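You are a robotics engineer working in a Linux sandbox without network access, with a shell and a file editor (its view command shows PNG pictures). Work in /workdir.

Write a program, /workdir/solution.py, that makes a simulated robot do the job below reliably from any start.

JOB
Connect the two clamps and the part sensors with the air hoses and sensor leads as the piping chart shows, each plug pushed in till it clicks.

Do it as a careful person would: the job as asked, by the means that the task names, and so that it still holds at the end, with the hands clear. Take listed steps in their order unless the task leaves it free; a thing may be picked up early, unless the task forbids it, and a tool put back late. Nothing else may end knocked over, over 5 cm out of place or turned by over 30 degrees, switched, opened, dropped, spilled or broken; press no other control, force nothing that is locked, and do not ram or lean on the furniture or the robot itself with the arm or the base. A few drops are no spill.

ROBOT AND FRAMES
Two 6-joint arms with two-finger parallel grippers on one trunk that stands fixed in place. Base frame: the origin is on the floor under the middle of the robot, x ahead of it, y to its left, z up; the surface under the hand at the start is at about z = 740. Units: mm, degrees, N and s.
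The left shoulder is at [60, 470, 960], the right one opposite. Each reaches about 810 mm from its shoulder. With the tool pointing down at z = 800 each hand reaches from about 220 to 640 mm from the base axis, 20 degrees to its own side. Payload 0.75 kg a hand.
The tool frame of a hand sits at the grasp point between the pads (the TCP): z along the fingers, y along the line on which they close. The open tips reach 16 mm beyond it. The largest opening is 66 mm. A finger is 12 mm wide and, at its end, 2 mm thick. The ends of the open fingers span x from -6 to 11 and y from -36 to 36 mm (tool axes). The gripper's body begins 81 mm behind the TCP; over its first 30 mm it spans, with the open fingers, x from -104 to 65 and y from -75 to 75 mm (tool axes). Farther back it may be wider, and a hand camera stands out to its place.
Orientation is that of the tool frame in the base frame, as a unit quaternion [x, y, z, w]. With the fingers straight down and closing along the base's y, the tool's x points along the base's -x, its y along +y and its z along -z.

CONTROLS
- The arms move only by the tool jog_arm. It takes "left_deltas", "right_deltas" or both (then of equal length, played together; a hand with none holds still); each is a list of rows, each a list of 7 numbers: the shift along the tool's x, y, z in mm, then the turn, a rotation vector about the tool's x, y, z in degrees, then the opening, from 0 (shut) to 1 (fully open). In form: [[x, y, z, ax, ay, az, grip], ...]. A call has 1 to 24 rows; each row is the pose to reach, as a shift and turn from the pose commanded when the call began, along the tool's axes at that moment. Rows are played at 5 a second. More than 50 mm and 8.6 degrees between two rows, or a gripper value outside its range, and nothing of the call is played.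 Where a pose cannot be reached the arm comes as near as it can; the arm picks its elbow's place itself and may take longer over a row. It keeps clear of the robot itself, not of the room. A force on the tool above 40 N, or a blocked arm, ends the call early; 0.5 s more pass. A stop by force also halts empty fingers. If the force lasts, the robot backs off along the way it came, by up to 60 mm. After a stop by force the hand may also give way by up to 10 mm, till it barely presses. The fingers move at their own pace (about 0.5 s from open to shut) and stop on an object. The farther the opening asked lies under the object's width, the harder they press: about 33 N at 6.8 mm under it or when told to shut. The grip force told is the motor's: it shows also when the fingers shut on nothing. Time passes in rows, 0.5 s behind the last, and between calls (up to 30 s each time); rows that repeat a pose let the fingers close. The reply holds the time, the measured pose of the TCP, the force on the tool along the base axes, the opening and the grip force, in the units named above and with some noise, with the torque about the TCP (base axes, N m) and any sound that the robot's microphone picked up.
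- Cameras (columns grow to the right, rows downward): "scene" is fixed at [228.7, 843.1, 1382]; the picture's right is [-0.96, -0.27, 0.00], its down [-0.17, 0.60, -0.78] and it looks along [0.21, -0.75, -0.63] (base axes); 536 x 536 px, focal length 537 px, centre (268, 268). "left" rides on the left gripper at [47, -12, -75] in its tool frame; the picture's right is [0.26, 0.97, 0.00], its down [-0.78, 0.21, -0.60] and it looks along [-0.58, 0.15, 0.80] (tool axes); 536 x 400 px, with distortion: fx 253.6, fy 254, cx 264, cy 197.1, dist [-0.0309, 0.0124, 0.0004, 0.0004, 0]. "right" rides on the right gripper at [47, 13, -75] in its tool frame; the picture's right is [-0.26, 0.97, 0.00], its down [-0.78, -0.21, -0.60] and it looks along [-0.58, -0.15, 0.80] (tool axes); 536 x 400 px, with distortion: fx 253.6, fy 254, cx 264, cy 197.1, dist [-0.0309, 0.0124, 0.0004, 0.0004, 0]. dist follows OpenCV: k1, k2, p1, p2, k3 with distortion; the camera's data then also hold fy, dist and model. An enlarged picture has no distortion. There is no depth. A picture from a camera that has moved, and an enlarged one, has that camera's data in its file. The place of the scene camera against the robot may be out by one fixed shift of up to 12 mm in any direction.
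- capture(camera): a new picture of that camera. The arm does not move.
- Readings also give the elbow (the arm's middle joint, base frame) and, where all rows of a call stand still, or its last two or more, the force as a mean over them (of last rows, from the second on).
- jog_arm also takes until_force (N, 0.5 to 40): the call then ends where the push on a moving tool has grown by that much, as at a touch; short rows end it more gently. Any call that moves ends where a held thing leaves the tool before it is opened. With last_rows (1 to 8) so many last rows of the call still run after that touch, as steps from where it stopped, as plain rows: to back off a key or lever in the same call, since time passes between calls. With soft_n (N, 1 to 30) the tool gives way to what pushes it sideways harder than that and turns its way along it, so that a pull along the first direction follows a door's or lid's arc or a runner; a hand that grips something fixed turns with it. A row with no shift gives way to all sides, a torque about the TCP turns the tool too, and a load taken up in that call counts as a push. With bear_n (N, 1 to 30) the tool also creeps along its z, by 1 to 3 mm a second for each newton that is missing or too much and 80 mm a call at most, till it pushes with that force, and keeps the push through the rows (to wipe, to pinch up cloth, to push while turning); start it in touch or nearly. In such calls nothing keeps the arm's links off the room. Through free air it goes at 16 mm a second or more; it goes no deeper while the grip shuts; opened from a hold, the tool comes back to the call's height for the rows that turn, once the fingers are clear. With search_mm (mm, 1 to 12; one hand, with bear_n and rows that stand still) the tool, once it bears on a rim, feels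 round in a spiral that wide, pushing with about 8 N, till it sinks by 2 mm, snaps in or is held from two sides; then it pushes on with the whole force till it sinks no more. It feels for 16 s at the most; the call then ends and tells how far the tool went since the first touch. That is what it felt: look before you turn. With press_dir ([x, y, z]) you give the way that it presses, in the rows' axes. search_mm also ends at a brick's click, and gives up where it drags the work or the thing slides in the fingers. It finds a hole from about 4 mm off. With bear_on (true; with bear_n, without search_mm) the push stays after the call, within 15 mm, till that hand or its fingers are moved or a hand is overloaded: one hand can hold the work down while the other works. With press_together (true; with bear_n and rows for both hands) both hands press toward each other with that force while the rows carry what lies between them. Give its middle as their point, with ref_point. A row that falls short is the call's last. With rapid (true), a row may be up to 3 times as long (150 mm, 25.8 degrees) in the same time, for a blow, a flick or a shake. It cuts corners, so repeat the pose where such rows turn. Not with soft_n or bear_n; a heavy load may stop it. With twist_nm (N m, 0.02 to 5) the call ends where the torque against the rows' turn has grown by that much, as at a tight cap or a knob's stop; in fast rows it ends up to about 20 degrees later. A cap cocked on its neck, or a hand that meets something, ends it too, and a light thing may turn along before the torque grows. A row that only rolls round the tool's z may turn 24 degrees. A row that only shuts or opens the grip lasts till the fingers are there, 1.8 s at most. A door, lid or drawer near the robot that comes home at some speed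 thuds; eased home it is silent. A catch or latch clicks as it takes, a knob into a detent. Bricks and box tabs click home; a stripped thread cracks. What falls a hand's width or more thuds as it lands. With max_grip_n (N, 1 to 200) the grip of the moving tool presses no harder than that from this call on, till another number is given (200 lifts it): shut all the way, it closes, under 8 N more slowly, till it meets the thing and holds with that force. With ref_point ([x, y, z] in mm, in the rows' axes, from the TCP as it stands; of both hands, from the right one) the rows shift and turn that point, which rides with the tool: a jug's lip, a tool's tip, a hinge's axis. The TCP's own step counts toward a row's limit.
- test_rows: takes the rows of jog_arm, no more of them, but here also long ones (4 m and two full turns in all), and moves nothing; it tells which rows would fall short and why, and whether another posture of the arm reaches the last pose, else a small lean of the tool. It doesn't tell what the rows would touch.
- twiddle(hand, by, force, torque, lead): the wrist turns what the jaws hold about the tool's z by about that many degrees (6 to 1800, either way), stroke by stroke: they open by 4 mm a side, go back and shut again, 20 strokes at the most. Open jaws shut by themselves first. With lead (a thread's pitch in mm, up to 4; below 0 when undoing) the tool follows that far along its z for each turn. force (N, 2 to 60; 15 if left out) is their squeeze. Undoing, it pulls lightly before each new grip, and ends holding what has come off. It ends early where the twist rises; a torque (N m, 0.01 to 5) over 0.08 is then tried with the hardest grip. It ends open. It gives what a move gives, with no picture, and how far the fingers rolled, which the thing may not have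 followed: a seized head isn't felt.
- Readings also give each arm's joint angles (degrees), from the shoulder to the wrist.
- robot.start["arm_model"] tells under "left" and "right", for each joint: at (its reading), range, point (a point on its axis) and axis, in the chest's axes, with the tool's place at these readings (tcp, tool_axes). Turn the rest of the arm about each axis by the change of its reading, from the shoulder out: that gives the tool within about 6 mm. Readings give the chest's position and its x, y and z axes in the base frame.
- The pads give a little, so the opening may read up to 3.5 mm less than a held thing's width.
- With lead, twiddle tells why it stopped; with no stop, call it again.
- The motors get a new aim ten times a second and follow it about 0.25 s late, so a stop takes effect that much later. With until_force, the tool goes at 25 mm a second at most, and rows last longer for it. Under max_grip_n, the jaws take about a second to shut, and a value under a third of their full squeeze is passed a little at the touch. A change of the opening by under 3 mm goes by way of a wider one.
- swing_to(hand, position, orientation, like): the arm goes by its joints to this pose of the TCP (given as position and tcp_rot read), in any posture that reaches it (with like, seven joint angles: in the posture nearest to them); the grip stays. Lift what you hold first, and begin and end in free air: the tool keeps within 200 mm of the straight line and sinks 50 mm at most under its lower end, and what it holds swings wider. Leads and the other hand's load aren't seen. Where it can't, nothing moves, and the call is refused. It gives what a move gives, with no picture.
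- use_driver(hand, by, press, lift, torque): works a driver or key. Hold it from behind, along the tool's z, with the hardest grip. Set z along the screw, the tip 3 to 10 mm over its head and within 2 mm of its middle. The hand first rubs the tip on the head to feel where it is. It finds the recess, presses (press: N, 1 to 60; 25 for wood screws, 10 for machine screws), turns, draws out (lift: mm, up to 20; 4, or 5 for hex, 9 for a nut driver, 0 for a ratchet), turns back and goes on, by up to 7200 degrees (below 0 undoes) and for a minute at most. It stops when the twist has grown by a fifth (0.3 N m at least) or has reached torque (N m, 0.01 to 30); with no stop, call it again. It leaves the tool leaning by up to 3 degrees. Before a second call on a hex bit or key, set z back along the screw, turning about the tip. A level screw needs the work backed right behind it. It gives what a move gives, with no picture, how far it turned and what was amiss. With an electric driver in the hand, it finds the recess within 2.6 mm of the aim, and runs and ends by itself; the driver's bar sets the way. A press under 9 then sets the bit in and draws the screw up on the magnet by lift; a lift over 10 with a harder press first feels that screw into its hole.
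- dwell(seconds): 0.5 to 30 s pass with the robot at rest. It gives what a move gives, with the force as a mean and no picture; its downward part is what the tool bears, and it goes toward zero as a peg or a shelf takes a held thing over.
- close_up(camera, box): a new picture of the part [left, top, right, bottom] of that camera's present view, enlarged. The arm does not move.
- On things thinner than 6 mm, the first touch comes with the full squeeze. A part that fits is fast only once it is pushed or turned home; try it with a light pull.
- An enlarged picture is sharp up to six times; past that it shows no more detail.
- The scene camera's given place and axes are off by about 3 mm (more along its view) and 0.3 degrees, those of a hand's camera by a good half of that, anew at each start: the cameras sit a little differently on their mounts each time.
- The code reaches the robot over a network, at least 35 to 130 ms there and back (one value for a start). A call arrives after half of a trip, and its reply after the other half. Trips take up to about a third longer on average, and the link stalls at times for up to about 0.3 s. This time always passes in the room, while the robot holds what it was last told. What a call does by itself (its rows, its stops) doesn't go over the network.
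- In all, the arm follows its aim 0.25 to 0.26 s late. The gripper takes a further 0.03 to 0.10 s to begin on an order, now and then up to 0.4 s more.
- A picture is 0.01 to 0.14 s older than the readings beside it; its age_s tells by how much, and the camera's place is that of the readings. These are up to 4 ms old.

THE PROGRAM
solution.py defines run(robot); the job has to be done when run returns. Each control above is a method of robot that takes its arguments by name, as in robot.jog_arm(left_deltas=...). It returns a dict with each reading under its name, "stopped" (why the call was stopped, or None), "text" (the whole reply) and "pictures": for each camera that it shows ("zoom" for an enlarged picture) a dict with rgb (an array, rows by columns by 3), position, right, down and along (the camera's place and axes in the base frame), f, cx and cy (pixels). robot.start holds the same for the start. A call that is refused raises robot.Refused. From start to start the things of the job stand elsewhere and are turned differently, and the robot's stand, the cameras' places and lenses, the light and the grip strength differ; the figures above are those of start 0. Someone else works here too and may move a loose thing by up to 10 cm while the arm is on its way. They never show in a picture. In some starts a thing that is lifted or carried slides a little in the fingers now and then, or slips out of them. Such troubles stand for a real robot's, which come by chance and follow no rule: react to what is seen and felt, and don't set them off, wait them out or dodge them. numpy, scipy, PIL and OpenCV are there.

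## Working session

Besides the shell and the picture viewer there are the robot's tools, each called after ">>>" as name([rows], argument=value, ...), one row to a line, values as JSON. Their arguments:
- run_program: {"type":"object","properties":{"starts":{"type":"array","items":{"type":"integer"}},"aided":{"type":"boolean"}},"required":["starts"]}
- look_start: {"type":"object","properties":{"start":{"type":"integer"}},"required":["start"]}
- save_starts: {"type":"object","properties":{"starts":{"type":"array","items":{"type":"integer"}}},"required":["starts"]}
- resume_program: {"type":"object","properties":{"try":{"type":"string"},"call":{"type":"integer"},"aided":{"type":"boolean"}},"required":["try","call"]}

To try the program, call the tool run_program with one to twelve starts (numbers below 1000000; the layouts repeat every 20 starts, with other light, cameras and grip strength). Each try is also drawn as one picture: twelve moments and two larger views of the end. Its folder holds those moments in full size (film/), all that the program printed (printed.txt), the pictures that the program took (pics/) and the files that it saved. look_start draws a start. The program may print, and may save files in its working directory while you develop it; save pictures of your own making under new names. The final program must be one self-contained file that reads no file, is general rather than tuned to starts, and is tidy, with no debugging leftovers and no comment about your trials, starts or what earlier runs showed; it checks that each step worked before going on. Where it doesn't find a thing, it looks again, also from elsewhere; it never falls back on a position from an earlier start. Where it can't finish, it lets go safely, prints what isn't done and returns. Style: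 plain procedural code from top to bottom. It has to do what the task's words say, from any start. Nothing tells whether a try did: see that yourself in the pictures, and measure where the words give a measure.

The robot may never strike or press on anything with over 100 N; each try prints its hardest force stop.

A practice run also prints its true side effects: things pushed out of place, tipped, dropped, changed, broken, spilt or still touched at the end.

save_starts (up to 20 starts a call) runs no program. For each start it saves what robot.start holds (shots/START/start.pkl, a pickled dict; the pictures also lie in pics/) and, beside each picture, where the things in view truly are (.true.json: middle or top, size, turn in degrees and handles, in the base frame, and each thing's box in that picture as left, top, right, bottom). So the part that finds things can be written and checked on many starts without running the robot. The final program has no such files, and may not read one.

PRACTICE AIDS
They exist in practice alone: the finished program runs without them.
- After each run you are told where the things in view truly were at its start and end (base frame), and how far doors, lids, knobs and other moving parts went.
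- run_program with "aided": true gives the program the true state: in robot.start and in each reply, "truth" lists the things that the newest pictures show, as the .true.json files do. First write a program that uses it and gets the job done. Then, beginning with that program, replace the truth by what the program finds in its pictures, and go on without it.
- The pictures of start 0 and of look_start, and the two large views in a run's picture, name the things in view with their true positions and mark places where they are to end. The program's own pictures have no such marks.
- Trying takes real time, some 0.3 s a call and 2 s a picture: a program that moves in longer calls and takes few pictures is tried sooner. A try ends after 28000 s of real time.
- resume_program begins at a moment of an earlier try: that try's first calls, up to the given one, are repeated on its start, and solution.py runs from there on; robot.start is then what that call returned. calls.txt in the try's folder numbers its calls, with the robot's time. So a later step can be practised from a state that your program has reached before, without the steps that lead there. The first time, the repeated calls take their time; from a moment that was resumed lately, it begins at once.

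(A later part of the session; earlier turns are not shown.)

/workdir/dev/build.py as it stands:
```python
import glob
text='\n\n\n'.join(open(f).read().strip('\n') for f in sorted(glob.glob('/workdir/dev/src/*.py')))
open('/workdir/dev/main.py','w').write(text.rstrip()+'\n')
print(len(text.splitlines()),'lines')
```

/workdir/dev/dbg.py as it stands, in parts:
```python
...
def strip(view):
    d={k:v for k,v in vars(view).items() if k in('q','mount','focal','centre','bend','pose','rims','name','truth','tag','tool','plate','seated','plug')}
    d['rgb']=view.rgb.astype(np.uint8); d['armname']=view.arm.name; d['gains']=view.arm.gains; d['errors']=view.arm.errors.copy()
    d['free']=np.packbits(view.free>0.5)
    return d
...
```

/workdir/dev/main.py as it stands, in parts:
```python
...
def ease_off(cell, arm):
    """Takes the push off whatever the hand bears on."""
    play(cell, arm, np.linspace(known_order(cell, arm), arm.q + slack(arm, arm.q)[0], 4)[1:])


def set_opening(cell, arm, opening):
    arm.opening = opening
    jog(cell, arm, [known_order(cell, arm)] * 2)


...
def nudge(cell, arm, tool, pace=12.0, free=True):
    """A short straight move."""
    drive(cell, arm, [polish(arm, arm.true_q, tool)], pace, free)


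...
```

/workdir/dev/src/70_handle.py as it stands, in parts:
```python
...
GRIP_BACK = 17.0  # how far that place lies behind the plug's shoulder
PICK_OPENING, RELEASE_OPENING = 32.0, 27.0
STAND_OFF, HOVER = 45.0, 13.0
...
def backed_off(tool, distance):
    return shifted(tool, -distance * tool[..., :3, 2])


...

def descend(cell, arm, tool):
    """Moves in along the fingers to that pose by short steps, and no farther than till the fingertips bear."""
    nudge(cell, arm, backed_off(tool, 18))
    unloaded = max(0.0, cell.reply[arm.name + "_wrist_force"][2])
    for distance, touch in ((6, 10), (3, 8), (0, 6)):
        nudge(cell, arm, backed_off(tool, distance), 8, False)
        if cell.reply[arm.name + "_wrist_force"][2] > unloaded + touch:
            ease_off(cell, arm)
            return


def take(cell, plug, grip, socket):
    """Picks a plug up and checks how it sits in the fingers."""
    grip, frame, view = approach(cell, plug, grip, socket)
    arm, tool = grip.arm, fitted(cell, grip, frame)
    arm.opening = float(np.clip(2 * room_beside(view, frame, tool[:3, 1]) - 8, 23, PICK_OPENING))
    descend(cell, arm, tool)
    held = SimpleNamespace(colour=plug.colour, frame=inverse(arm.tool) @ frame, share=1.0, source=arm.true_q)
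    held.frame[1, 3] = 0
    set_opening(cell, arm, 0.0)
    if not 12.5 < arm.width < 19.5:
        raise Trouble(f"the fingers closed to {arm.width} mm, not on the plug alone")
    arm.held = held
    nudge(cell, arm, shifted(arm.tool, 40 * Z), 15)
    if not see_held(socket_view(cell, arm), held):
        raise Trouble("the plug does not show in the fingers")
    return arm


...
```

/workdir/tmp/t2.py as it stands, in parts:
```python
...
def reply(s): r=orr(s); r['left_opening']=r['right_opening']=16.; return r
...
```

```bash
cd /workdir && python3 - <<'EOF'
import re
f='dev/src/70_handle.py'
s=open(f).read()
a=s.index('def descend('); b=s.index('def take(')
s=s[:a]+'''def descend(cell, arm, tool):
    """Moves in to that pose by short steps. At a touch the fingers narrow and go on; at a second touch they stay."""
    nudge(cell, arm, backed_off(tool, 18))
    unloaded, distance = max(0.0, cell.reply[arm.name + "_wrist_force"][2]), 6
    while distance >= 0:
        nudge(cell, arm, backed_off(tool, distance), 8, False)
        if cell.reply[arm.name + "_wrist_force"][2] < unloaded + 6 + 0.7 * distance:
            distance -= 3
            continue
        ease_off(cell, arm)
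        if arm.opening == SNUG_OPENING:
            break
        set_opening(cell, arm, SNUG_OPENING)


'''+s[b:]
s=s.replace("PICK_OPENING, RELEASE_OPENING = 32.0, 27.0","PICK_OPENING, SNUG_OPENING, RELEASE_OPENING = 32.0, 19.5, 27.0")
open(f,'w').write(s)
EOF
python3 dev/build.py; awk 'length>120' dev/main.py; grep -n "PICK_OPENING" dev/main.py
```

```text
1769 lines
1172:PICK_OPENING, SNUG_OPENING, RELEASE_OPENING = 32.0, 19.5, 27.0
1223:        gap = np.minimum(clearance(cell, tools, PICK_OPENING), clearance(cell, both[1], FULL_OPENING) - 5)
1266:                and backward(arm, tool, np.sign(grip.q[4]))[1] > 1 and clearance(cell, tool, PICK_OPENING) > -1):
1298:    arm.opening = float(np.clip(2 * room_beside(view, frame, tool[:3, 1]) - 8, 23, PICK_OPENING))
```

```bash
cd /workdir && grep -h "TAKE" runs/028_start*/log.txt runs/030_start*/log.txt runs/025_start*/log.txt | wc -l; grep "TAKE" runs/025_start*/log.txt runs/028_start*/log.txt runs/030_start*/log.txt | python3 -c "
import sys,re
rows=[]
for l in sys.stdin:
    c=float(re.search(r'cost (\S+)',l)[1]); rows.append((c,l.strip()[5:].replace('/log.txt','')))
rows.sort(reverse=True)
for c,l in rows[:24]: print(l[:170])
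"; for f in runs/030_start*/log.txt; do echo -n "$(grep -c '\] LINES' $f) "; done
```

```text
490
025_start25:[c437 v103 1146s] TAKE 2 [-83, -29, 12] [-0.3, -0.73, -0.62] cost 13.4 left 56.0 [-0.95, 0.22, 0.2] t 750.3
025_start39:[c491 v119 1426s] TAKE left OPEN [-84, 249, 17] [-0.17, 0.76, -0.62] cost 9.1 left 62.0 [-0.98, -0.05, 0.2] t 939.7
028_start53:[c332 v78 828s] TAKE 1 [-83, -72, 14] [-0.31, -0.63, -0.71] cost 8.2 right 56.0 [-0.95, 0.26, 0.18] t 566.5
025_start39:[c329 v77 896s] TAKE 1 [-83, -73, 15] [-0.26, -0.65, -0.71] cost 7.1 right 56.0 [-0.97, 0.19, 0.18] t 576.0
028_start57:[c290 v66 771s] TAKE left SHUT [-86, 173, 10] [0.2, -0.98, -0.02] cost 6.1 left 73.0 [-0.3, -0.08, 0.95] t 516.3
030_start72:[c225 v52 540s] TAKE right ARM [-87, -95, 12] [0.36, 0.93, 0.12] cost 5.6 right 56.0 [-0.42, 0.04, 0.91] t 392.2
025_start26:[c59 v19 157s] TAKE B [-146, -7, 9] [-0.49, -0.87, 0.0] cost 5.6 left 56.0 [-0.27, 0.15, 0.95] t 118.3
025_start36:[c225 v57 583s] TAKE right ARM [-94, -27, 10] [0.1, 1.0, 0.0] cost 5.4 right 50.0 [-0.4, 0.04, 0.91] t 399.9
025_start25:[c152 v40 389s] TAKE left ARM [-89, 106, 10] [0.17, -0.99, 0.01] cost 5.4 left 50.0 [-0.4, -0.06, 0.91] t 270.2
030_start77:[c301 v65 720s] TAKE left SHUT [-86, 171, 10] [0.32, -0.95, -0.01] cost 5.2 left 73.0 [-0.38, -0.14, 0.91] t 528.9
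030_start88:[c385 v86 821s] TAKE right SHUT [-277, 0, 9] [0.01, 1.0, 0.05] cost 4.3 right 73.0 [0.31, -0.05, 0.95] t 608.4
028_start57:[c356 v79 918s] TAKE right SHUT [-285, -13, 9] [-0.07, 1.0, 0.01] cost 4.3 right 73.0 [0.31, 0.02, 0.95] t 618.0
030_start88:[c318 v72 664s] TAKE left SHUT [-266, 72, 11] [0.03, -0.99, 0.12] cost 4.2 left 68.0 [0.31, 0.12, 0.94] t 499.2
028_start55:[c98 v26 273s] TAKE right PART [-95, -1, 10] [0.11, 0.99, -0.01] cost 4.1 right 62.0 [-0.31, 0.04, 0.95] t 185.3
030_start79:[c305 v66 659s] TAKE left SHUT [-283, 447, 7] [-0.07, 1.0, -0.01] cost 4.0 left 73.0 [0.31, 0.03, 0.95] t 495.1
028_start57:[c451 v99 1171s] TAKE 2 [-162, 416, 14] [-0.33, 0.65, -0.69] cost 4.0 left 68.0 [-0.12, 0.69, 0.71] t 779.9
025_start36:[c195 v50 496s] TAKE A [-99, 493, 11] [-0.73, 0.51, -0.45] cost 4.0 left 56.0 [-0.37, 0.26, 0.89] t 352.8
030_start77:[c394 v84 970s] TAKE right SHUT [-284, -15, 8] [-0.04, 1.0, -0.01] cost 3.9 right 73.0 [0.31, 0.02, 0.95] t 698.6
030_start77:[c233 v52 575s] TAKE right ARM [-92, -81, 9] [0.16, 0.99, -0.0] cost 3.9 right 56.0 [-0.1, 0.02, 0.99] t 419.6
028_start59:[c199 v48 494s] TAKE left ARM [-93, 277, 13] [-0.46, 0.6, -0.65] cost 3.9 left 56.0 [-0.74, 0.15, 0.66] t 341.2
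025_start39:[c292 v69 772s] TAKE left SHUT [-282, 447, 8] [-0.06, 1.0, 0.01] cost 3.9 left 73.0 [0.31, 0.01, 0.95] t 504.2
025_start32:[c217 v56 569s] TAKE right ARM [-91, -91, 9] [0.3, 0.95, 0.05] cost 3.9 right 50.0 [-0.21, 0.02, 0.98] t 392.6
030_start86:[c461 v97 1069s] TAKE 2 [-132, 432, 14] [-0.4, 0.69, -0.61] cost 3.8 left 68.0 [-0.22, 0.57, 0.79] t 755.7
025_start35:[c95 v26 266s] TAKE right PART [-97, -1, 9] [0.09, 1.0, -0.02] cost 3.8 right 62.0 [-0.3, 0.05, 0.95] t 195.2
32 35 36 35 35 33 32 32 38 44 
```

>>> run_program(starts=[103,105,106,108,109,112,113,114,117,119], aided=true)

```text
start 103: the program ran to its end; ended at 975 s after 599 calls; force stops 0; side effects: none; picture: runs/031_start103/film.png
truly, at the start (base frame, mm): blue air hose middle [355.0, 230.0, 744.0]; blue hose plug middle [349.0, 405.0, 748.0], turned -78.0 degrees; blue hose plug middle [361.0, 55.0, 748.0], turned -113.0 degrees; black air hose middle [278.0, 140.0, 744.0]; black hose plug middle [273.0, 315.0, 748.0], turned -125.0 degrees; black hose plug middle [284.0, -35.0, 748.0], turned -70.0 degrees; yellow sensor lead middle [330.0, 108.0, 744.0]; yellow sensor plug middle [329.0, 287.0, 748.0], turned -105.0 degrees; yellow sensor plug middle [332.0, -71.0, 748.0], turned -73.0 degrees; yellow sensor lead middle [396.0, 115.0, 744.0]; yellow sensor plug middle [379.0, 293.0, 748.0], turned -100.0 degrees; yellow sensor plug middle [413.0, -64.0, 748.0], turned -68.0 degrees; blue air hose middle [241.0, -339.0, 744.0]; blue hose plug middle [245.0, -164.0, 748.0], turned -80.0 degrees; blue hose plug middle [238.0, -514.0, 748.0], turned -119.0 degrees; black air hose middle [398.0, -401.0, 746.0]
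truly, at the end (base frame, mm): blue air hose middle [488.0, -10.0, 888.0]; blue hose plug middle [472.0, -46.0, 801.0], turned 79.0 degrees; blue hose plug middle [472.0, 57.0, 801.0], turned 172.0 degrees; black air hose middle [471.0, 12.0, 884.0]; black hose plug middle [472.0, 110.0, 801.0], turned -8.0 degrees; black hose plug middle [472.0, -82.0, 801.0], turned -172.0 degrees; yellow sensor lead middle [538.0, 24.0, 867.0]; yellow sensor plug middle [552.0, -82.0, 803.0], turned 58.0 degrees; yellow sensor plug middle [552.0, 62.0, 803.0], turned -179.0 degrees; yellow sensor lead middle [504.0, 62.0, 879.0]; yellow sensor plug middle [551.0, -45.0, 803.0], turned 6.0 degrees; yellow sensor plug middle [472.0, 165.0, 803.0], turned -148.0 degrees; blue air hose middle [471.0, -188.0, 891.0]; blue hose plug middle [472.0, -257.0, 801.0], turned 29.0 degrees; blue hose plug middle [472.0, -118.0, 801.0], turned 33.0 degrees; black air hose middle [471.0, -233.0, 890.0]
All eight lines are connected.

start 105: the program ran to its end; ended at 1074 s after 642 calls; force stops 0; side effects: none; picture: runs/031_start105/film.png
truly, at the start (base frame, mm): blue air hose middle [251.0, 210.0, 744.0]; blue hose plug middle [252.0, 385.0, 748.0], turned -79.0 degrees; blue hose plug middle [250.0, 35.0, 748.0], turned -118.0 degrees; black air hose middle [301.0, 236.0, 744.0]; black hose plug middle [303.0, 411.0, 748.0], turned -128.0 degrees; black hose plug middle [299.0, 61.0, 748.0], turned -72.0 degrees; yellow sensor lead middle [353.0, 221.0, 744.0]; yellow sensor plug middle [351.0, 400.0, 748.0], turned -105.0 degrees; yellow sensor plug middle [355.0, 42.0, 748.0], turned -72.0 degrees; yellow sensor lead middle [414.0, 296.0, 744.0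]; yellow sensor plug middle [441.0, 472.0, 748.0], turned -122.0 degrees; yellow sensor plug middle [421.0, 118.0, 748.0], turned -101.0 degrees; blue air hose middle [264.0, -226.0, 744.0]; blue hose plug middle [268.0, -51.0, 748.0], turned -80.0 degrees; blue hose plug middle [261.0, -401.0, 748.0], turned -119.0 degrees; black air hose middle [303.0, -222.0, 744.0]
truly, at the end (base frame, mm): blue air hose middle [473.0, 107.0, 894.0]; blue hose plug middle [472.0, 157.0, 801.0], turned 164.0 degrees; black air hose middle [464.0, 118.0, 883.0]; black hose plug middle [472.0, 18.0, 801.0], turned 103.0 degrees; black hose plug middle [472.0, 210.0, 801.0], turned -177.0 degrees; yellow sensor lead middle [539.0, 122.0, 870.0]; yellow sensor plug middle [552.0, 18.0, 803.0], turned 69.0 degrees; yellow sensor plug middle [552.0, 162.0, 803.0], turned 166.0 degrees; yellow sensor lead middle [511.0, 160.0, 879.0]; yellow sensor plug middle [552.0, 54.0, 803.0], turned 19.0 degrees; yellow sensor plug middle [472.0, 265.0, 803.0], turned -153.0 degrees; blue air hose middle [466.0, -95.0, 890.0]; blue hose plug middle [472.0, -157.0, 801.0], turned -3.0 degrees; black air hose middle [467.0, -136.0, 889.0]; black hose plug middle [472.0, -210.0, 801.0], turned 9.0 degrees; black hose plug middle [472.0, -54.0, 801.0], turned 50.0 degrees
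left PART to B: the plug has slipped out of the fingers
right PART to C: the right arm was stopped: stopped in row 8 (right hand): the held thing left the tool; the commanded pose is now the measured one
right OPEN to 4: the plug has slipped out of the fingers
All eight lines are connected.

start 106: the program ran to its end; ended at 944 s after 592 calls; force stops 0; side effects: none; picture: runs/031_start106/film.png
truly, at the start (base frame, mm): blue air hose middle [247.0, 132.0, 744.0]; blue hose plug middle [252.0, 307.0, 748.0], turned -80.0 degrees; blue hose plug middle [242.0, -43.0, 748.0], turned -120.0 degrees; black air hose middle [353.0, 192.0, 746.0]; black hose plug middle [330.0, 365.0, 748.0], turned -83.0 degrees; black hose plug middle [368.0, 17.0, 748.0], turned 11.0 degrees; yellow sensor lead middle [347.0, 102.0, 744.0]; yellow sensor plug middle [357.0, 280.0, 748.0], turned 94.0 degrees; yellow sensor plug middle [349.0, -77.0, 748.0], turned -62.0 degrees; yellow sensor lead middle [404.0, 127.0, 744.0]; yellow sensor plug middle [397.0, 306.0, 748.0], turned -103.0 degrees; yellow sensor plug middle [412.0, -52.0, 748.0], turned -71.0 degrees; blue air hose middle [253.0, -356.0, 744.0]; blue hose plug middle [243.0, -181.0, 748.0], turned -75.0 degrees; blue hose plug middle [263.0, -530.0, 748.0], turned -115.0 degrees; black air hose middle [302.0, -340.0, 744.0]
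truly, at the end (base frame, mm): blue air hose middle [477.0, 5.0, 894.0]; blue hose plug middle [472.0, 57.0, 801.0], turned 165.0 degrees; black air hose middle [463.0, 18.0, 884.0]; black hose plug middle [472.0, -82.0, 801.0], turned 85.0 degrees; black hose plug middle [472.0, 110.0, 801.0], turned -168.0 degrees; yellow sensor lead middle [507.0, 66.0, 878.0]; yellow sensor plug middle [552.0, -45.0, 803.0], turned 72.0 degrees; yellow sensor plug middle [472.0, 165.0, 803.0], turned -170.0 degrees; yellow sensor lead middle [557.0, -14.0, 894.0]; yellow sensor plug middle [552.0, 62.0, 803.0], turned 1.0 degrees; yellow sensor plug middle [552.0, -82.0, 803.0], turned 95.0 degrees; blue air hose middle [469.0, -189.0, 891.0]; blue hose plug middle [472.0, -257.0, 801.0], turned 20.0 degrees; blue hose plug middle [472.0, -118.0, 801.0], turned 33.0 degrees; black air hose middle [471.0, -233.0, 890.0]; black hose plug middle [472.0, -310.0, 801.0], turned 0.0 degrees
All eight lines are connected.

start 108: the program ran to its end; ended at 978 s after 592 calls; force stops 0; side effects: none; picture: runs/031_start108/film.png
truly, at the start (base frame, mm): blue air hose middle [243.0, 308.0, 744.0]; blue hose plug middle [240.0, 483.0, 748.0], turned -78.0 degrees; blue hose plug middle [245.0, 133.0, 748.0], turned -117.0 degrees; black air hose middle [294.0, 300.0, 744.0]; black hose plug middle [285.0, 474.0, 748.0], turned -124.0 degrees; black hose plug middle [303.0, 125.0, 748.0], turned -69.0 degrees; yellow sensor lead middle [353.0, 307.0, 744.0]; yellow sensor plug middle [354.0, 486.0, 748.0], turned -106.0 degrees; yellow sensor plug middle [352.0, 128.0, 748.0], turned -73.0 degrees; yellow sensor lead middle [404.0, 283.0, 744.0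]; yellow sensor plug middle [396.0, 462.0, 748.0], turned -103.0 degrees; yellow sensor plug middle [413.0, 105.0, 748.0], turned -70.0 degrees; blue air hose middle [237.0, -137.0, 744.0]; blue hose plug middle [235.0, 38.0, 748.0], turned -78.0 degrees; blue hose plug middle [239.0, -312.0, 748.0], turned -117.0 degrees; black air hose middle [290.0, -139.0, 744.0]
truly, at the end (base frame, mm): blue air hose middle [478.0, 153.0, 893.0]; blue hose plug middle [472.0, 207.0, 801.0], turned 28.0 degrees; blue hose plug middle [472.0, 104.0, 801.0], turned 63.0 degrees; black air hose middle [470.0, 167.0, 884.0]; black hose plug middle [472.0, 68.0, 801.0], turned 93.0 degrees; black hose plug middle [472.0, 260.0, 801.0], turned -178.0 degrees; yellow sensor lead middle [538.0, 152.0, 890.0]; yellow sensor plug middle [552.0, 68.0, 803.0], turned 100.0 degrees; yellow sensor plug middle [552.0, 212.0, 803.0], turned 171.0 degrees; yellow sensor lead middle [520.0, 212.0, 878.0]; yellow sensor plug middle [552.0, 104.0, 803.0], turned 20.0 degrees; yellow sensor plug middle [472.0, 315.0, 803.0], turned 179.0 degrees; blue air hose middle [466.0, -41.0, 890.0]; blue hose plug middle [472.0, -107.0, 801.0], turned 15.0 degrees; blue hose plug middle [472.0, 32.0, 801.0], turned 43.0 degrees; black air hose middle [468.0, -85.0, 890.0]
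right PART to C: the right arm was stopped: stopped in row 9 (right hand): the held thing left the tool; the commanded pose is now the measured one
All eight lines are connected.

start 109: the program ran to its end; ended at 967 s after 580 calls; force stops 0; side effects: none; picture: runs/031_start109/film.png
truly, at the start (base frame, mm): blue air hose middle [284.0, 94.0, 744.0]; blue hose plug middle [290.0, 269.0, 748.0], turned -81.0 degrees; blue hose plug middle [277.0, -81.0, 748.0], turned -120.0 degrees; black air hose middle [342.0, 107.0, 744.0]; black hose plug middle [339.0, 282.0, 748.0], turned -126.0 degrees; black hose plug middle [345.0, -68.0, 748.0], turned -71.0 degrees; yellow sensor lead middle [386.0, 113.0, 744.0]; yellow sensor plug middle [378.0, 292.0, 748.0], turned -103.0 degrees; yellow sensor plug middle [395.0, -65.0, 748.0], turned -70.0 degrees; yellow sensor lead middle [460.0, 177.0, 744.0]; yellow sensor plug middle [482.0, 354.0, 748.0], turned 106.0 degrees; yellow sensor plug middle [462.0, -2.0, 748.0], turned 91.0 degrees; blue air hose middle [290.0, -348.0, 744.0]; blue hose plug middle [294.0, -173.0, 748.0], turned -80.0 degrees; blue hose plug middle [286.0, -523.0, 748.0], turned -119.0 degrees; black air hose middle [452.0, -423.0, 746.0]
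truly, at the end (base frame, mm): blue air hose middle [528.0, 5.0, 894.0]; blue hose plug middle [522.0, -46.0, 801.0], turned 130.0 degrees; blue hose plug middle [522.0, 57.0, 801.0], turned 176.0 degrees; black air hose middle [518.0, 11.0, 883.0]; black hose plug middle [522.0, 110.0, 801.0], turned -11.0 degrees; black hose plug middle [522.0, -82.0, 801.0], turned 91.0 degrees; yellow sensor lead middle [613.0, -15.0, 894.0]; yellow sensor plug middle [602.0, 62.0, 803.0], turned -1.0 degrees; yellow sensor plug middle [602.0, -82.0, 803.0], turned 119.0 degrees; yellow sensor lead middle [576.0, 64.0, 875.0]; yellow sensor plug middle [602.0, -46.0, 803.0], turned -8.0 degrees; yellow sensor plug middle [522.0, 165.0, 803.0], turned -159.0 degrees; blue air hose middle [522.0, -187.0, 891.0]; blue hose plug middle [522.0, -257.0, 801.0], turned 30.0 degrees; blue hose plug middle [522.0, -118.0, 801.0], turned 42.0 degrees; black air hose middle [526.0, -233.0, 890.0]
All eight lines are connected.

start 112: the program ran to its end; ended at 1140 s after 670 calls; force stops 0; side effects: none; picture: runs/031_start112/film.png
truly, at the start (base frame, mm): blue air hose middle [312.0, 175.0, 744.0]; blue hose plug middle [307.0, 350.0, 748.0], turned -77.0 degrees; blue hose plug middle [316.0, 0.0, 748.0], turned -117.0 degrees; black air hose middle [353.0, 172.0, 744.0]; black hose plug middle [353.0, 347.0, 748.0], turned -126.0 degrees; black hose plug middle [353.0, -3.0, 748.0], turned -74.0 degrees; yellow sensor lead middle [471.0, 236.0, 744.0]; yellow sensor plug middle [485.0, 414.0, 748.0], turned -110.0 degrees; yellow sensor plug middle [456.0, 57.0, 748.0], turned -78.0 degrees; yellow sensor lead middle [427.0, 218.0, 744.0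]; yellow sensor plug middle [437.0, 397.0, 748.0], turned -109.0 degrees; yellow sensor plug middle [418.0, 40.0, 748.0], turned -76.0 degrees; blue air hose middle [316.0, -340.0, 744.0]; blue hose plug middle [310.0, -165.0, 748.0], turned -77.0 degrees; blue hose plug middle [323.0, -515.0, 748.0], turned -116.0 degrees; black air hose middle [278.0, -217.0, 744.0]
truly, at the end (base frame, mm): blue air hose middle [487.0, 58.0, 880.0]; blue hose plug middle [522.0, 107.0, 801.0], turned 170.0 degrees; blue hose plug middle [522.0, 4.0, 801.0], turned -116.0 degrees; black air hose middle [520.0, 68.0, 884.0]; black hose plug middle [522.0, -32.0, 801.0], turned 90.0 degrees; black hose plug middle [522.0, 160.0, 801.0], turned -170.0 degrees; yellow sensor lead middle [575.0, 113.0, 877.0]; yellow sensor plug middle [603.0, 4.0, 803.0], turned 4.0 degrees; yellow sensor plug middle [523.0, 215.0, 803.0], turned -162.0 degrees; yellow sensor lead middle [590.0, 54.0, 890.0]; yellow sensor plug middle [603.0, -32.0, 803.0], turned 70.0 degrees; yellow sensor plug middle [602.0, 112.0, 803.0], turned -180.0 degrees; blue air hose middle [521.0, -141.0, 891.0]; blue hose plug middle [522.0, -207.0, 801.0], turned -2.0 degrees; blue hose plug middle [522.0, -68.0, 801.0], turned 94.0 degrees; black air hose middle [526.0, -180.0, 889.0]
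left SHUT to 1: the plug does not click in
right OPEN to 4: the right arm was stopped: stopped in row 7 (right hand): the held thing left the tool; the commanded pose is now the measured one
All eight lines are connected.

start 113: the program ran to its end; ended at 987 s after 619 calls; force stops 0; side effects: none; picture: runs/031_start113/film.png
truly, at the start (base frame, mm): blue air hose middle [255.0, 187.0, 744.0]; blue hose plug middle [252.0, 362.0, 748.0], turned -78.0 degrees; blue hose plug middle [258.0, 12.0, 748.0], turned -117.0 degrees; black air hose middle [328.0, 245.0, 744.0]; black hose plug middle [360.0, 417.0, 748.0], turned -138.0 degrees; black hose plug middle [296.0, 73.0, 748.0], turned -82.0 degrees; yellow sensor lead middle [416.0, 233.0, 744.0]; yellow sensor plug middle [421.0, 412.0, 748.0], turned -112.0 degrees; yellow sensor plug middle [406.0, 55.0, 748.0], turned -83.0 degrees; yellow sensor lead middle [406.0, 140.0, 746.0]; yellow sensor plug middle [375.0, 316.0, 748.0], turned -59.0 degrees; yellow sensor plug middle [424.0, -38.0, 748.0], turned 136.0 degrees; blue air hose middle [247.0, -259.0, 744.0]; blue hose plug middle [253.0, -84.0, 748.0], turned -81.0 degrees; blue hose plug middle [242.0, -434.0, 748.0], turned -120.0 degrees; black air hose middle [311.0, -335.0, 744.0]
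truly, at the end (base frame, mm): blue air hose middle [478.0, 57.0, 894.0]; blue hose plug middle [472.0, 107.0, 801.0], turned 16.0 degrees; blue hose plug middle [472.0, 4.0, 801.0], turned 150.0 degrees; black air hose middle [473.0, 65.0, 884.0]; black hose plug middle [472.0, -32.0, 801.0], turned 152.0 degrees; black hose plug middle [472.0, 160.0, 801.0], turned 170.0 degrees; yellow sensor lead middle [522.0, 114.0, 878.0]; yellow sensor plug middle [472.0, 215.0, 803.0], turned -170.0 degrees; yellow sensor lead middle [564.0, 34.0, 893.0]; yellow sensor plug middle [552.0, 112.0, 803.0], turned 0.0 degrees; blue air hose middle [468.0, -139.0, 891.0]; blue hose plug middle [472.0, -207.0, 801.0], turned 25.0 degrees; blue hose plug middle [472.0, -68.0, 801.0], turned 40.0 degrees; black air hose middle [469.0, -184.0, 890.0]; black hose plug middle [472.0, -260.0, 801.0], turned 2.0 degrees; yellow sensor lead middle [525.0, -211.0, 874.0]
left OPEN to 2: the plug has slipped out of the fingers
All eight lines are connected.

start 114: the program ran to its end; ended at 1187 s after 629 calls; force stops 0; side effects: none; picture: runs/031_start114/film.png
truly, at the start (base frame, mm): blue air hose middle [373.0, 241.0, 746.0]; blue hose plug middle [432.0, 406.0, 748.0], turned -17.0 degrees; blue hose plug middle [286.0, 91.0, 748.0], turned 145.0 degrees; black air hose middle [383.0, 255.0, 751.0]; black hose plug middle [412.0, 424.0, 748.0], turned -3.0 degrees; black hose plug middle [301.0, 105.0, 763.0], turned 138.0 degrees; yellow sensor lead middle [356.0, 176.0, 744.0]; yellow sensor plug middle [325.0, 352.0, 748.0], turned -91.0 degrees; yellow sensor plug middle [391.0, 1.0, 748.0], turned -55.0 degrees; yellow sensor lead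 middle [457.0, 191.0, 744.0]; yellow sensor plug middle [439.0, 13.0, 748.0], turned -79.0 degrees; blue air hose middle [310.0, -341.0, 744.0]; blue hose plug middle [311.0, -166.0, 748.0], turned -79.0 degrees; blue hose plug middle [309.0, -516.0, 748.0], turned -118.0 degrees; black air hose middle [336.0, -265.0, 744.0]; black hose plug middle [337.0, -90.0, 748.0], turned -127.0 degrees
truly, at the end (base frame, mm): blue air hose middle [526.0, -140.0, 891.0]; blue hose plug middle [522.0, -68.0, 801.0], turned 35.0 degrees; blue hose plug middle [522.0, -207.0, 801.0], turned 33.0 degrees; black air hose middle [518.0, 61.0, 886.0]; black hose plug middle [522.0, -32.0, 801.0], turned -157.0 degrees; black hose plug middle [522.0, 160.0, 801.0], turned 60.0 degrees; yellow sensor lead middle [557.0, 113.0, 877.0]; yellow sensor plug middle [603.0, 4.0, 803.0], turned 81.0 degrees; yellow sensor plug middle [522.0, 215.0, 803.0], turned -171.0 degrees; yellow sensor lead middle [582.0, 58.0, 885.0]; yellow sensor plug middle [602.0, -32.0, 803.0], turned 41.0 degrees; yellow sensor plug middle [602.0, 112.0, 803.0], turned -179.0 degrees; blue air hose middle [526.0, 45.0, 889.0]; blue hose plug middle [522.0, 107.0, 801.0], turned 75.0 degrees; blue hose plug middle [522.0, 4.0, 801.0], turned 180.0 degrees; black air hose middle [518.0, -186.0, 890.0]
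All eight lines are connected.

start 117: the program ran to its end; ended at 965 s after 578 calls; force stops 0; side effects: none; picture: runs/031_start117/film.png
truly, at the start (base frame, mm): blue air hose middle [366.0, 251.0, 746.0]; blue hose plug middle [306.0, 416.0, 748.0], turned 106.0 degrees; blue hose plug middle [420.0, 85.0, 749.0], turned -72.0 degrees; black air hose middle [295.0, 135.0, 744.0]; black hose plug middle [297.0, 310.0, 748.0], turned 52.0 degrees; yellow sensor lead middle [328.0, 140.0, 748.0]; yellow sensor plug middle [290.0, 314.0, 764.0], turned 103.0 degrees; yellow sensor plug middle [349.0, -37.0, 748.0], turned 23.0 degrees; yellow sensor lead middle [395.0, 175.0, 744.0]; yellow sensor plug middle [402.0, 354.0, 748.0], turned -116.0 degrees; yellow sensor plug middle [389.0, -4.0, 748.0], turned 87.0 degrees; blue air hose middle [238.0, -301.0, 744.0]; blue hose plug middle [227.0, -127.0, 748.0], turned -75.0 degrees; blue hose plug middle [248.0, -476.0, 748.0], turned -115.0 degrees; black air hose middle [281.0, -319.0, 744.0]; black hose plug middle [275.0, -144.0, 748.0], turned -125.0 degrees
truly, at the end (base frame, mm): blue air hose middle [478.0, 4.0, 893.0]; blue hose plug middle [472.0, 57.0, 801.0], turned -1.0 degrees; blue hose plug middle [472.0, -46.0, 801.0], turned 88.0 degrees; black air hose middle [472.0, 15.0, 884.0]; black hose plug middle [472.0, -82.0, 801.0], turned 84.0 degrees; black hose plug middle [472.0, 110.0, 801.0], turned -169.0 degrees; yellow sensor lead middle [504.0, 62.0, 878.0]; yellow sensor plug middle [552.0, -46.0, 803.0], turned 70.0 degrees; yellow sensor plug middle [473.0, 165.0, 803.0], turned -167.0 degrees; yellow sensor lead middle [538.0, 21.0, 869.0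]; yellow sensor plug middle [552.0, -82.0, 803.0], turned 57.0 degrees; yellow sensor plug middle [552.0, 62.0, 803.0], turned -179.0 degrees; blue air hose middle [466.0, -190.0, 891.0]; blue hose plug middle [472.0, -257.0, 801.0], turned 28.0 degrees; blue hose plug middle [472.0, -118.0, 801.0], turned 17.0 degrees; black air hose middle [468.0, -236.0, 890.0]
All eight lines are connected.

start 119: the program ran to its end; ended at 936 s after 582 calls; force stops 0; side effects: none; picture: runs/031_start119/film.png
truly, at the start (base frame, mm): blue air hose middle [245.0, 109.0, 744.0]; blue hose plug middle [230.0, 284.0, 748.0], turned -74.0 degrees; blue hose plug middle [260.0, -65.0, 748.0], turned -113.0 degrees; black air hose middle [307.0, 107.0, 744.0]; black hose plug middle [306.0, 282.0, 748.0], turned -127.0 degrees; black hose plug middle [307.0, -68.0, 748.0], turned -72.0 degrees; yellow sensor lead middle [344.0, 71.0, 744.0]; yellow sensor plug middle [344.0, 250.0, 748.0], turned -106.0 degrees; yellow sensor plug middle [344.0, -108.0, 748.0], turned -73.0 degrees; yellow sensor lead middle [406.0, 59.0, 744.0]; yellow sensor plug middle [431.0, 236.0, 748.0], turned -114.0 degrees; yellow sensor plug middle [380.0, -119.0, 748.0], turned -81.0 degrees; blue air hose middle [255.0, -416.0, 744.0]; blue hose plug middle [253.0, -241.0, 748.0], turned -78.0 degrees; blue hose plug middle [257.0, -591.0, 748.0], turned -117.0 degrees; black air hose middle [280.0, -323.0, 744.0]
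truly, at the end (base frame, mm): blue air hose middle [477.0, -43.0, 894.0]; blue hose plug middle [472.0, -96.0, 801.0], turned 100.0 degrees; blue hose plug middle [472.0, 7.0, 801.0], turned 175.0 degrees; black air hose middle [466.0, -38.0, 883.0]; black hose plug middle [472.0, 60.0, 801.0], turned -1.0 degrees; black hose plug middle [472.0, -132.0, 801.0], turned 69.0 degrees; yellow sensor lead middle [567.0, -65.0, 893.0]; yellow sensor plug middle [552.0, 12.0, 803.0], turned -19.0 degrees; yellow sensor plug middle [552.0, -132.0, 803.0], turned 150.0 degrees; yellow sensor lead middle [519.0, 8.0, 880.0]; yellow sensor plug middle [472.0, 115.0, 803.0], turned -39.0 degrees; yellow sensor plug middle [552.0, -96.0, 803.0], turned 141.0 degrees; blue air hose middle [471.0, -237.0, 891.0]; blue hose plug middle [472.0, -307.0, 801.0], turned 30.0 degrees; blue hose plug middle [472.0, -168.0, 801.0], turned 33.0 degrees; black air hose middle [469.0, -285.0, 890.0]
All eight lines are connected.
```

```bash
cd /workdir && python3 tmp/takes4.py 031 | cut -c1-120; python3 tmp/takes3.py 031 | sed -n '1,8p;26,36p'; for r in 105 108 112 113; do grep -B7 "TROUBLE" runs/031_start$r/log.txt | grep -E "held|TROUBLE|TAKE|INSERT|PULL" | cut -c1-170; done
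```

```text
no held 031_start105 [c69 v20 161s]   room 11.0
run call n F errz depth width roll lean opening goalz stem
031_start114 136 4 15.6 6.3 17.4 15.8 1.2 9.1 23.0 767.0 10.0
031_start119 77 4 9.5 4.5 15.2 14.0 1.3 8.2 23.0 768.0 10.0
031_start117 376 3 18.1 2.2 15.1 14.6 23.6 32.3 32.0 758.0 14.0
031_start106 380 4 20.0 3.0 15.1 15.7 12.0 35.3 23.0 756.0 14.0
031_start106 276 3 12.2 1.8 14.4 14.3 2.1 2.3 23.0 771.0 10.0
031_start106 314 4 10.2 4.3 14.2 15.7 11.7 20.4 23.0 759.0 14.0
031_start103 385 4 16.9 3.4 13.9 14.7 18.0 37.9 32.0 756.0 14.0
031_start106 238 4 11.6 2.1 13.9 16.1 6.6 28.3 32.0 757.0 10.0
031_start108 322 4 21.3 3.2 13.6 15.2 17.9 32.6 23.0 756.0 14.0
031_start108 393 4 8.3 2.6 13.5 14.8 18.2 25.1 23.0 757.0 14.0
031_start106 40 3 6.4 2.5 13.3 16.1 0.2 32.3 32.0 758.0 10.0
031_start119 383 4 15.3 2.2 13.1 14.4 18.0 38.1 32.0 756.0 14.0
031_start113 387 4 16.2 3.9 13.0 14.8 17.7 34.1 32.0 757.0 14.0
031_start113 310 4 14.4 3.0 12.9 16.2 11.3 29.7 32.0 757.0 14.0
031_start109 204 3 2.3 -0.5 12.9 16.1 0.7 10.4 32.0 769.0 10.0
031_start114 408 3 6.4 1.5 12.7 16.5 0.2 33.5 23.0 757.0 14.0
031_start103 184 4 8.5 3.0 12.7 15.7 12.3 30.6 32.0 758.0 10.0
031_start105 356 4 11.3 1.9 12.6 14.8 17.6 32.8 32.0 759.0 14.0
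031_start103 315 3 8.1 2.3 12.6 16.3 5.9 28.9 32.0 758.0 14.0
031_start103 531 4 14.7 2.2 12.5 16.3 12.0 35.8 32.0 757.0 14.0
031_start112 579 4 11.6 2.6 12.4 16.0 12.2 36.4 32.0 755.0 14.0
031_start105 216 4 12.8 3.0 12.4 14.4 24.1 45.7 23.0 756.0 10.0
roll 0 3 n 45 F [4.8 7.6] depth [ 9.6 10.4 11.7 13.3]
roll 3 7 n 24 F [ 6.6 10.6] depth [10.5 11.2 12.2 13.9]
roll 7 12 n 2 F [12.3 14. ] depth [13.  13.5 14.1 14.2]
roll 12 18 n 8 F [13.2 20.4] depth [12.  12.7 14.1 15.1]
roll 18 40 n 5 F [15.3 17.6] depth [12.7 13.5 14.7 15.1]
no held 031_start105 [c69 v20 161s]   room 11.0
031_start108 322 4 [ 1.6  2.3  8.6 21.3 18.7] 3.2 3.7 13.6 15.2
031_start106 380 4 [ 3.3  3.7 13.3  6.7 20. ] 3.0 3.7 15.1 15.7
031_start117 376 3 [ 2.5 10.5 18.1 12.1] 2.2 2.3 15.1 14.6
031_start103 385 4 [ 2.8  7.4 13.8  6.9 16.9] 3.4 4.3 13.9 14.7
031_start113 387 4 [ 2.4  8.8 10.1 16.2  8.8] 3.9 -2.7 13.0 14.8
031_start114 136 4 [ 2.7  5.2  8.5 15.6 13.3] 6.3 4.0 17.4 15.8
031_start119 383 4 [ 3.1  3.6 15.3  7.6 13.9] 2.2 5.2 13.1 14.4
031_start119 77 4 [2.5 2.7 6.5 9.5 8.2] 4.5 6.2 15.2 14.0
166 [  0   0   0 139  27]
[[ 2.  -2.7  6.7]
 [ 2.3  0.8  8.2]
 [ 2.8  2.2  9.7]
 [ 3.4  2.9 10.4]
 [ 6.4  3.5 11.3]
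 [10.6  4.1 12.7]
 [14.   4.5 13.6]
 [18.8  5.7 15.1]
 [21.3  6.3 17.4]]
[c75 v20 173s] TROUBLE Trouble('the plug has slipped out of the fingers')
[c126 v31 273s]   held 0.8 [25.9  1.4 27.1] [56.2  0.4] w 16.0
[c127 v31 276s]   reply jog_arm stopped in row 8 (right hand): the held thing left the tool; the commanded pose is now the measured one | heard None []
[c127 v31 276s] TROUBLE Trouble('the right arm was stopped: stopped in row 8 (right hand): the held thing left the tool; the commanded pose is now the measured one')
[c600 v120 1299s]   held 0.75 [29.7 -0.3 26.3] [56.3  0.1] w 16.7
[c601 v120 1303s] TROUBLE Trouble('the plug has slipped out of the fingers')
[c112 v29 269s]   held 0.82 [24.5 -0.7 26.3] [56.5 -0.6] w 16.4
[c113 v29 272s]   reply jog_arm stopped in row 9 (right hand): the held thing left the tool; the commanded pose is now the measured one | heard thud []
[c113 v29 272s] TROUBLE Trouble('the right arm was stopped: stopped in row 9 (right hand): the held thing left the tool; the commanded pose is now the measured one')
[c346 v77 806s]   held 0.28 [31.7 -0.  24.5] [62.8  0.2] w 14.5
[c352 v77 822s] TROUBLE Trouble('the plug does not click in')
[c583 v122 1357s]   held 0.71 [28.6  0.2 29.5] [56.6  0.2] w 16.0
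[c584 v122 1360s]   reply jog_arm stopped in row 7 (right hand): the held thing left the tool; the commanded pose is now the measured one | heard None []
[c584 v122 1360s] TROUBLE Trouble('the right arm was stopped: stopped in row 7 (right hand): the held thing left the tool; the commanded pose is now the measured one')
[c494 v104 1139s]   held 0.81 [29.6  1.1 23.6] [61.8  0.1] w 14.8
[c495 v104 1143s] TROUBLE Trouble('the plug has slipped out of the fingers')/workdir/tmp/takes4.py:27: RuntimeWarning: invalid value encountered in arccos
  rows.append((run,int(d[-1].split()[0][2:]),len(d)-1,max(g(x,'F')[2] for x in d),g(d[-1],'err')[2],gp[2],float(m[4]),np.degrees(np.arcsin(abs(T[2,1]))),np.degrees(np.arccos(-T[2,2])),op,goal[2],stem))
```

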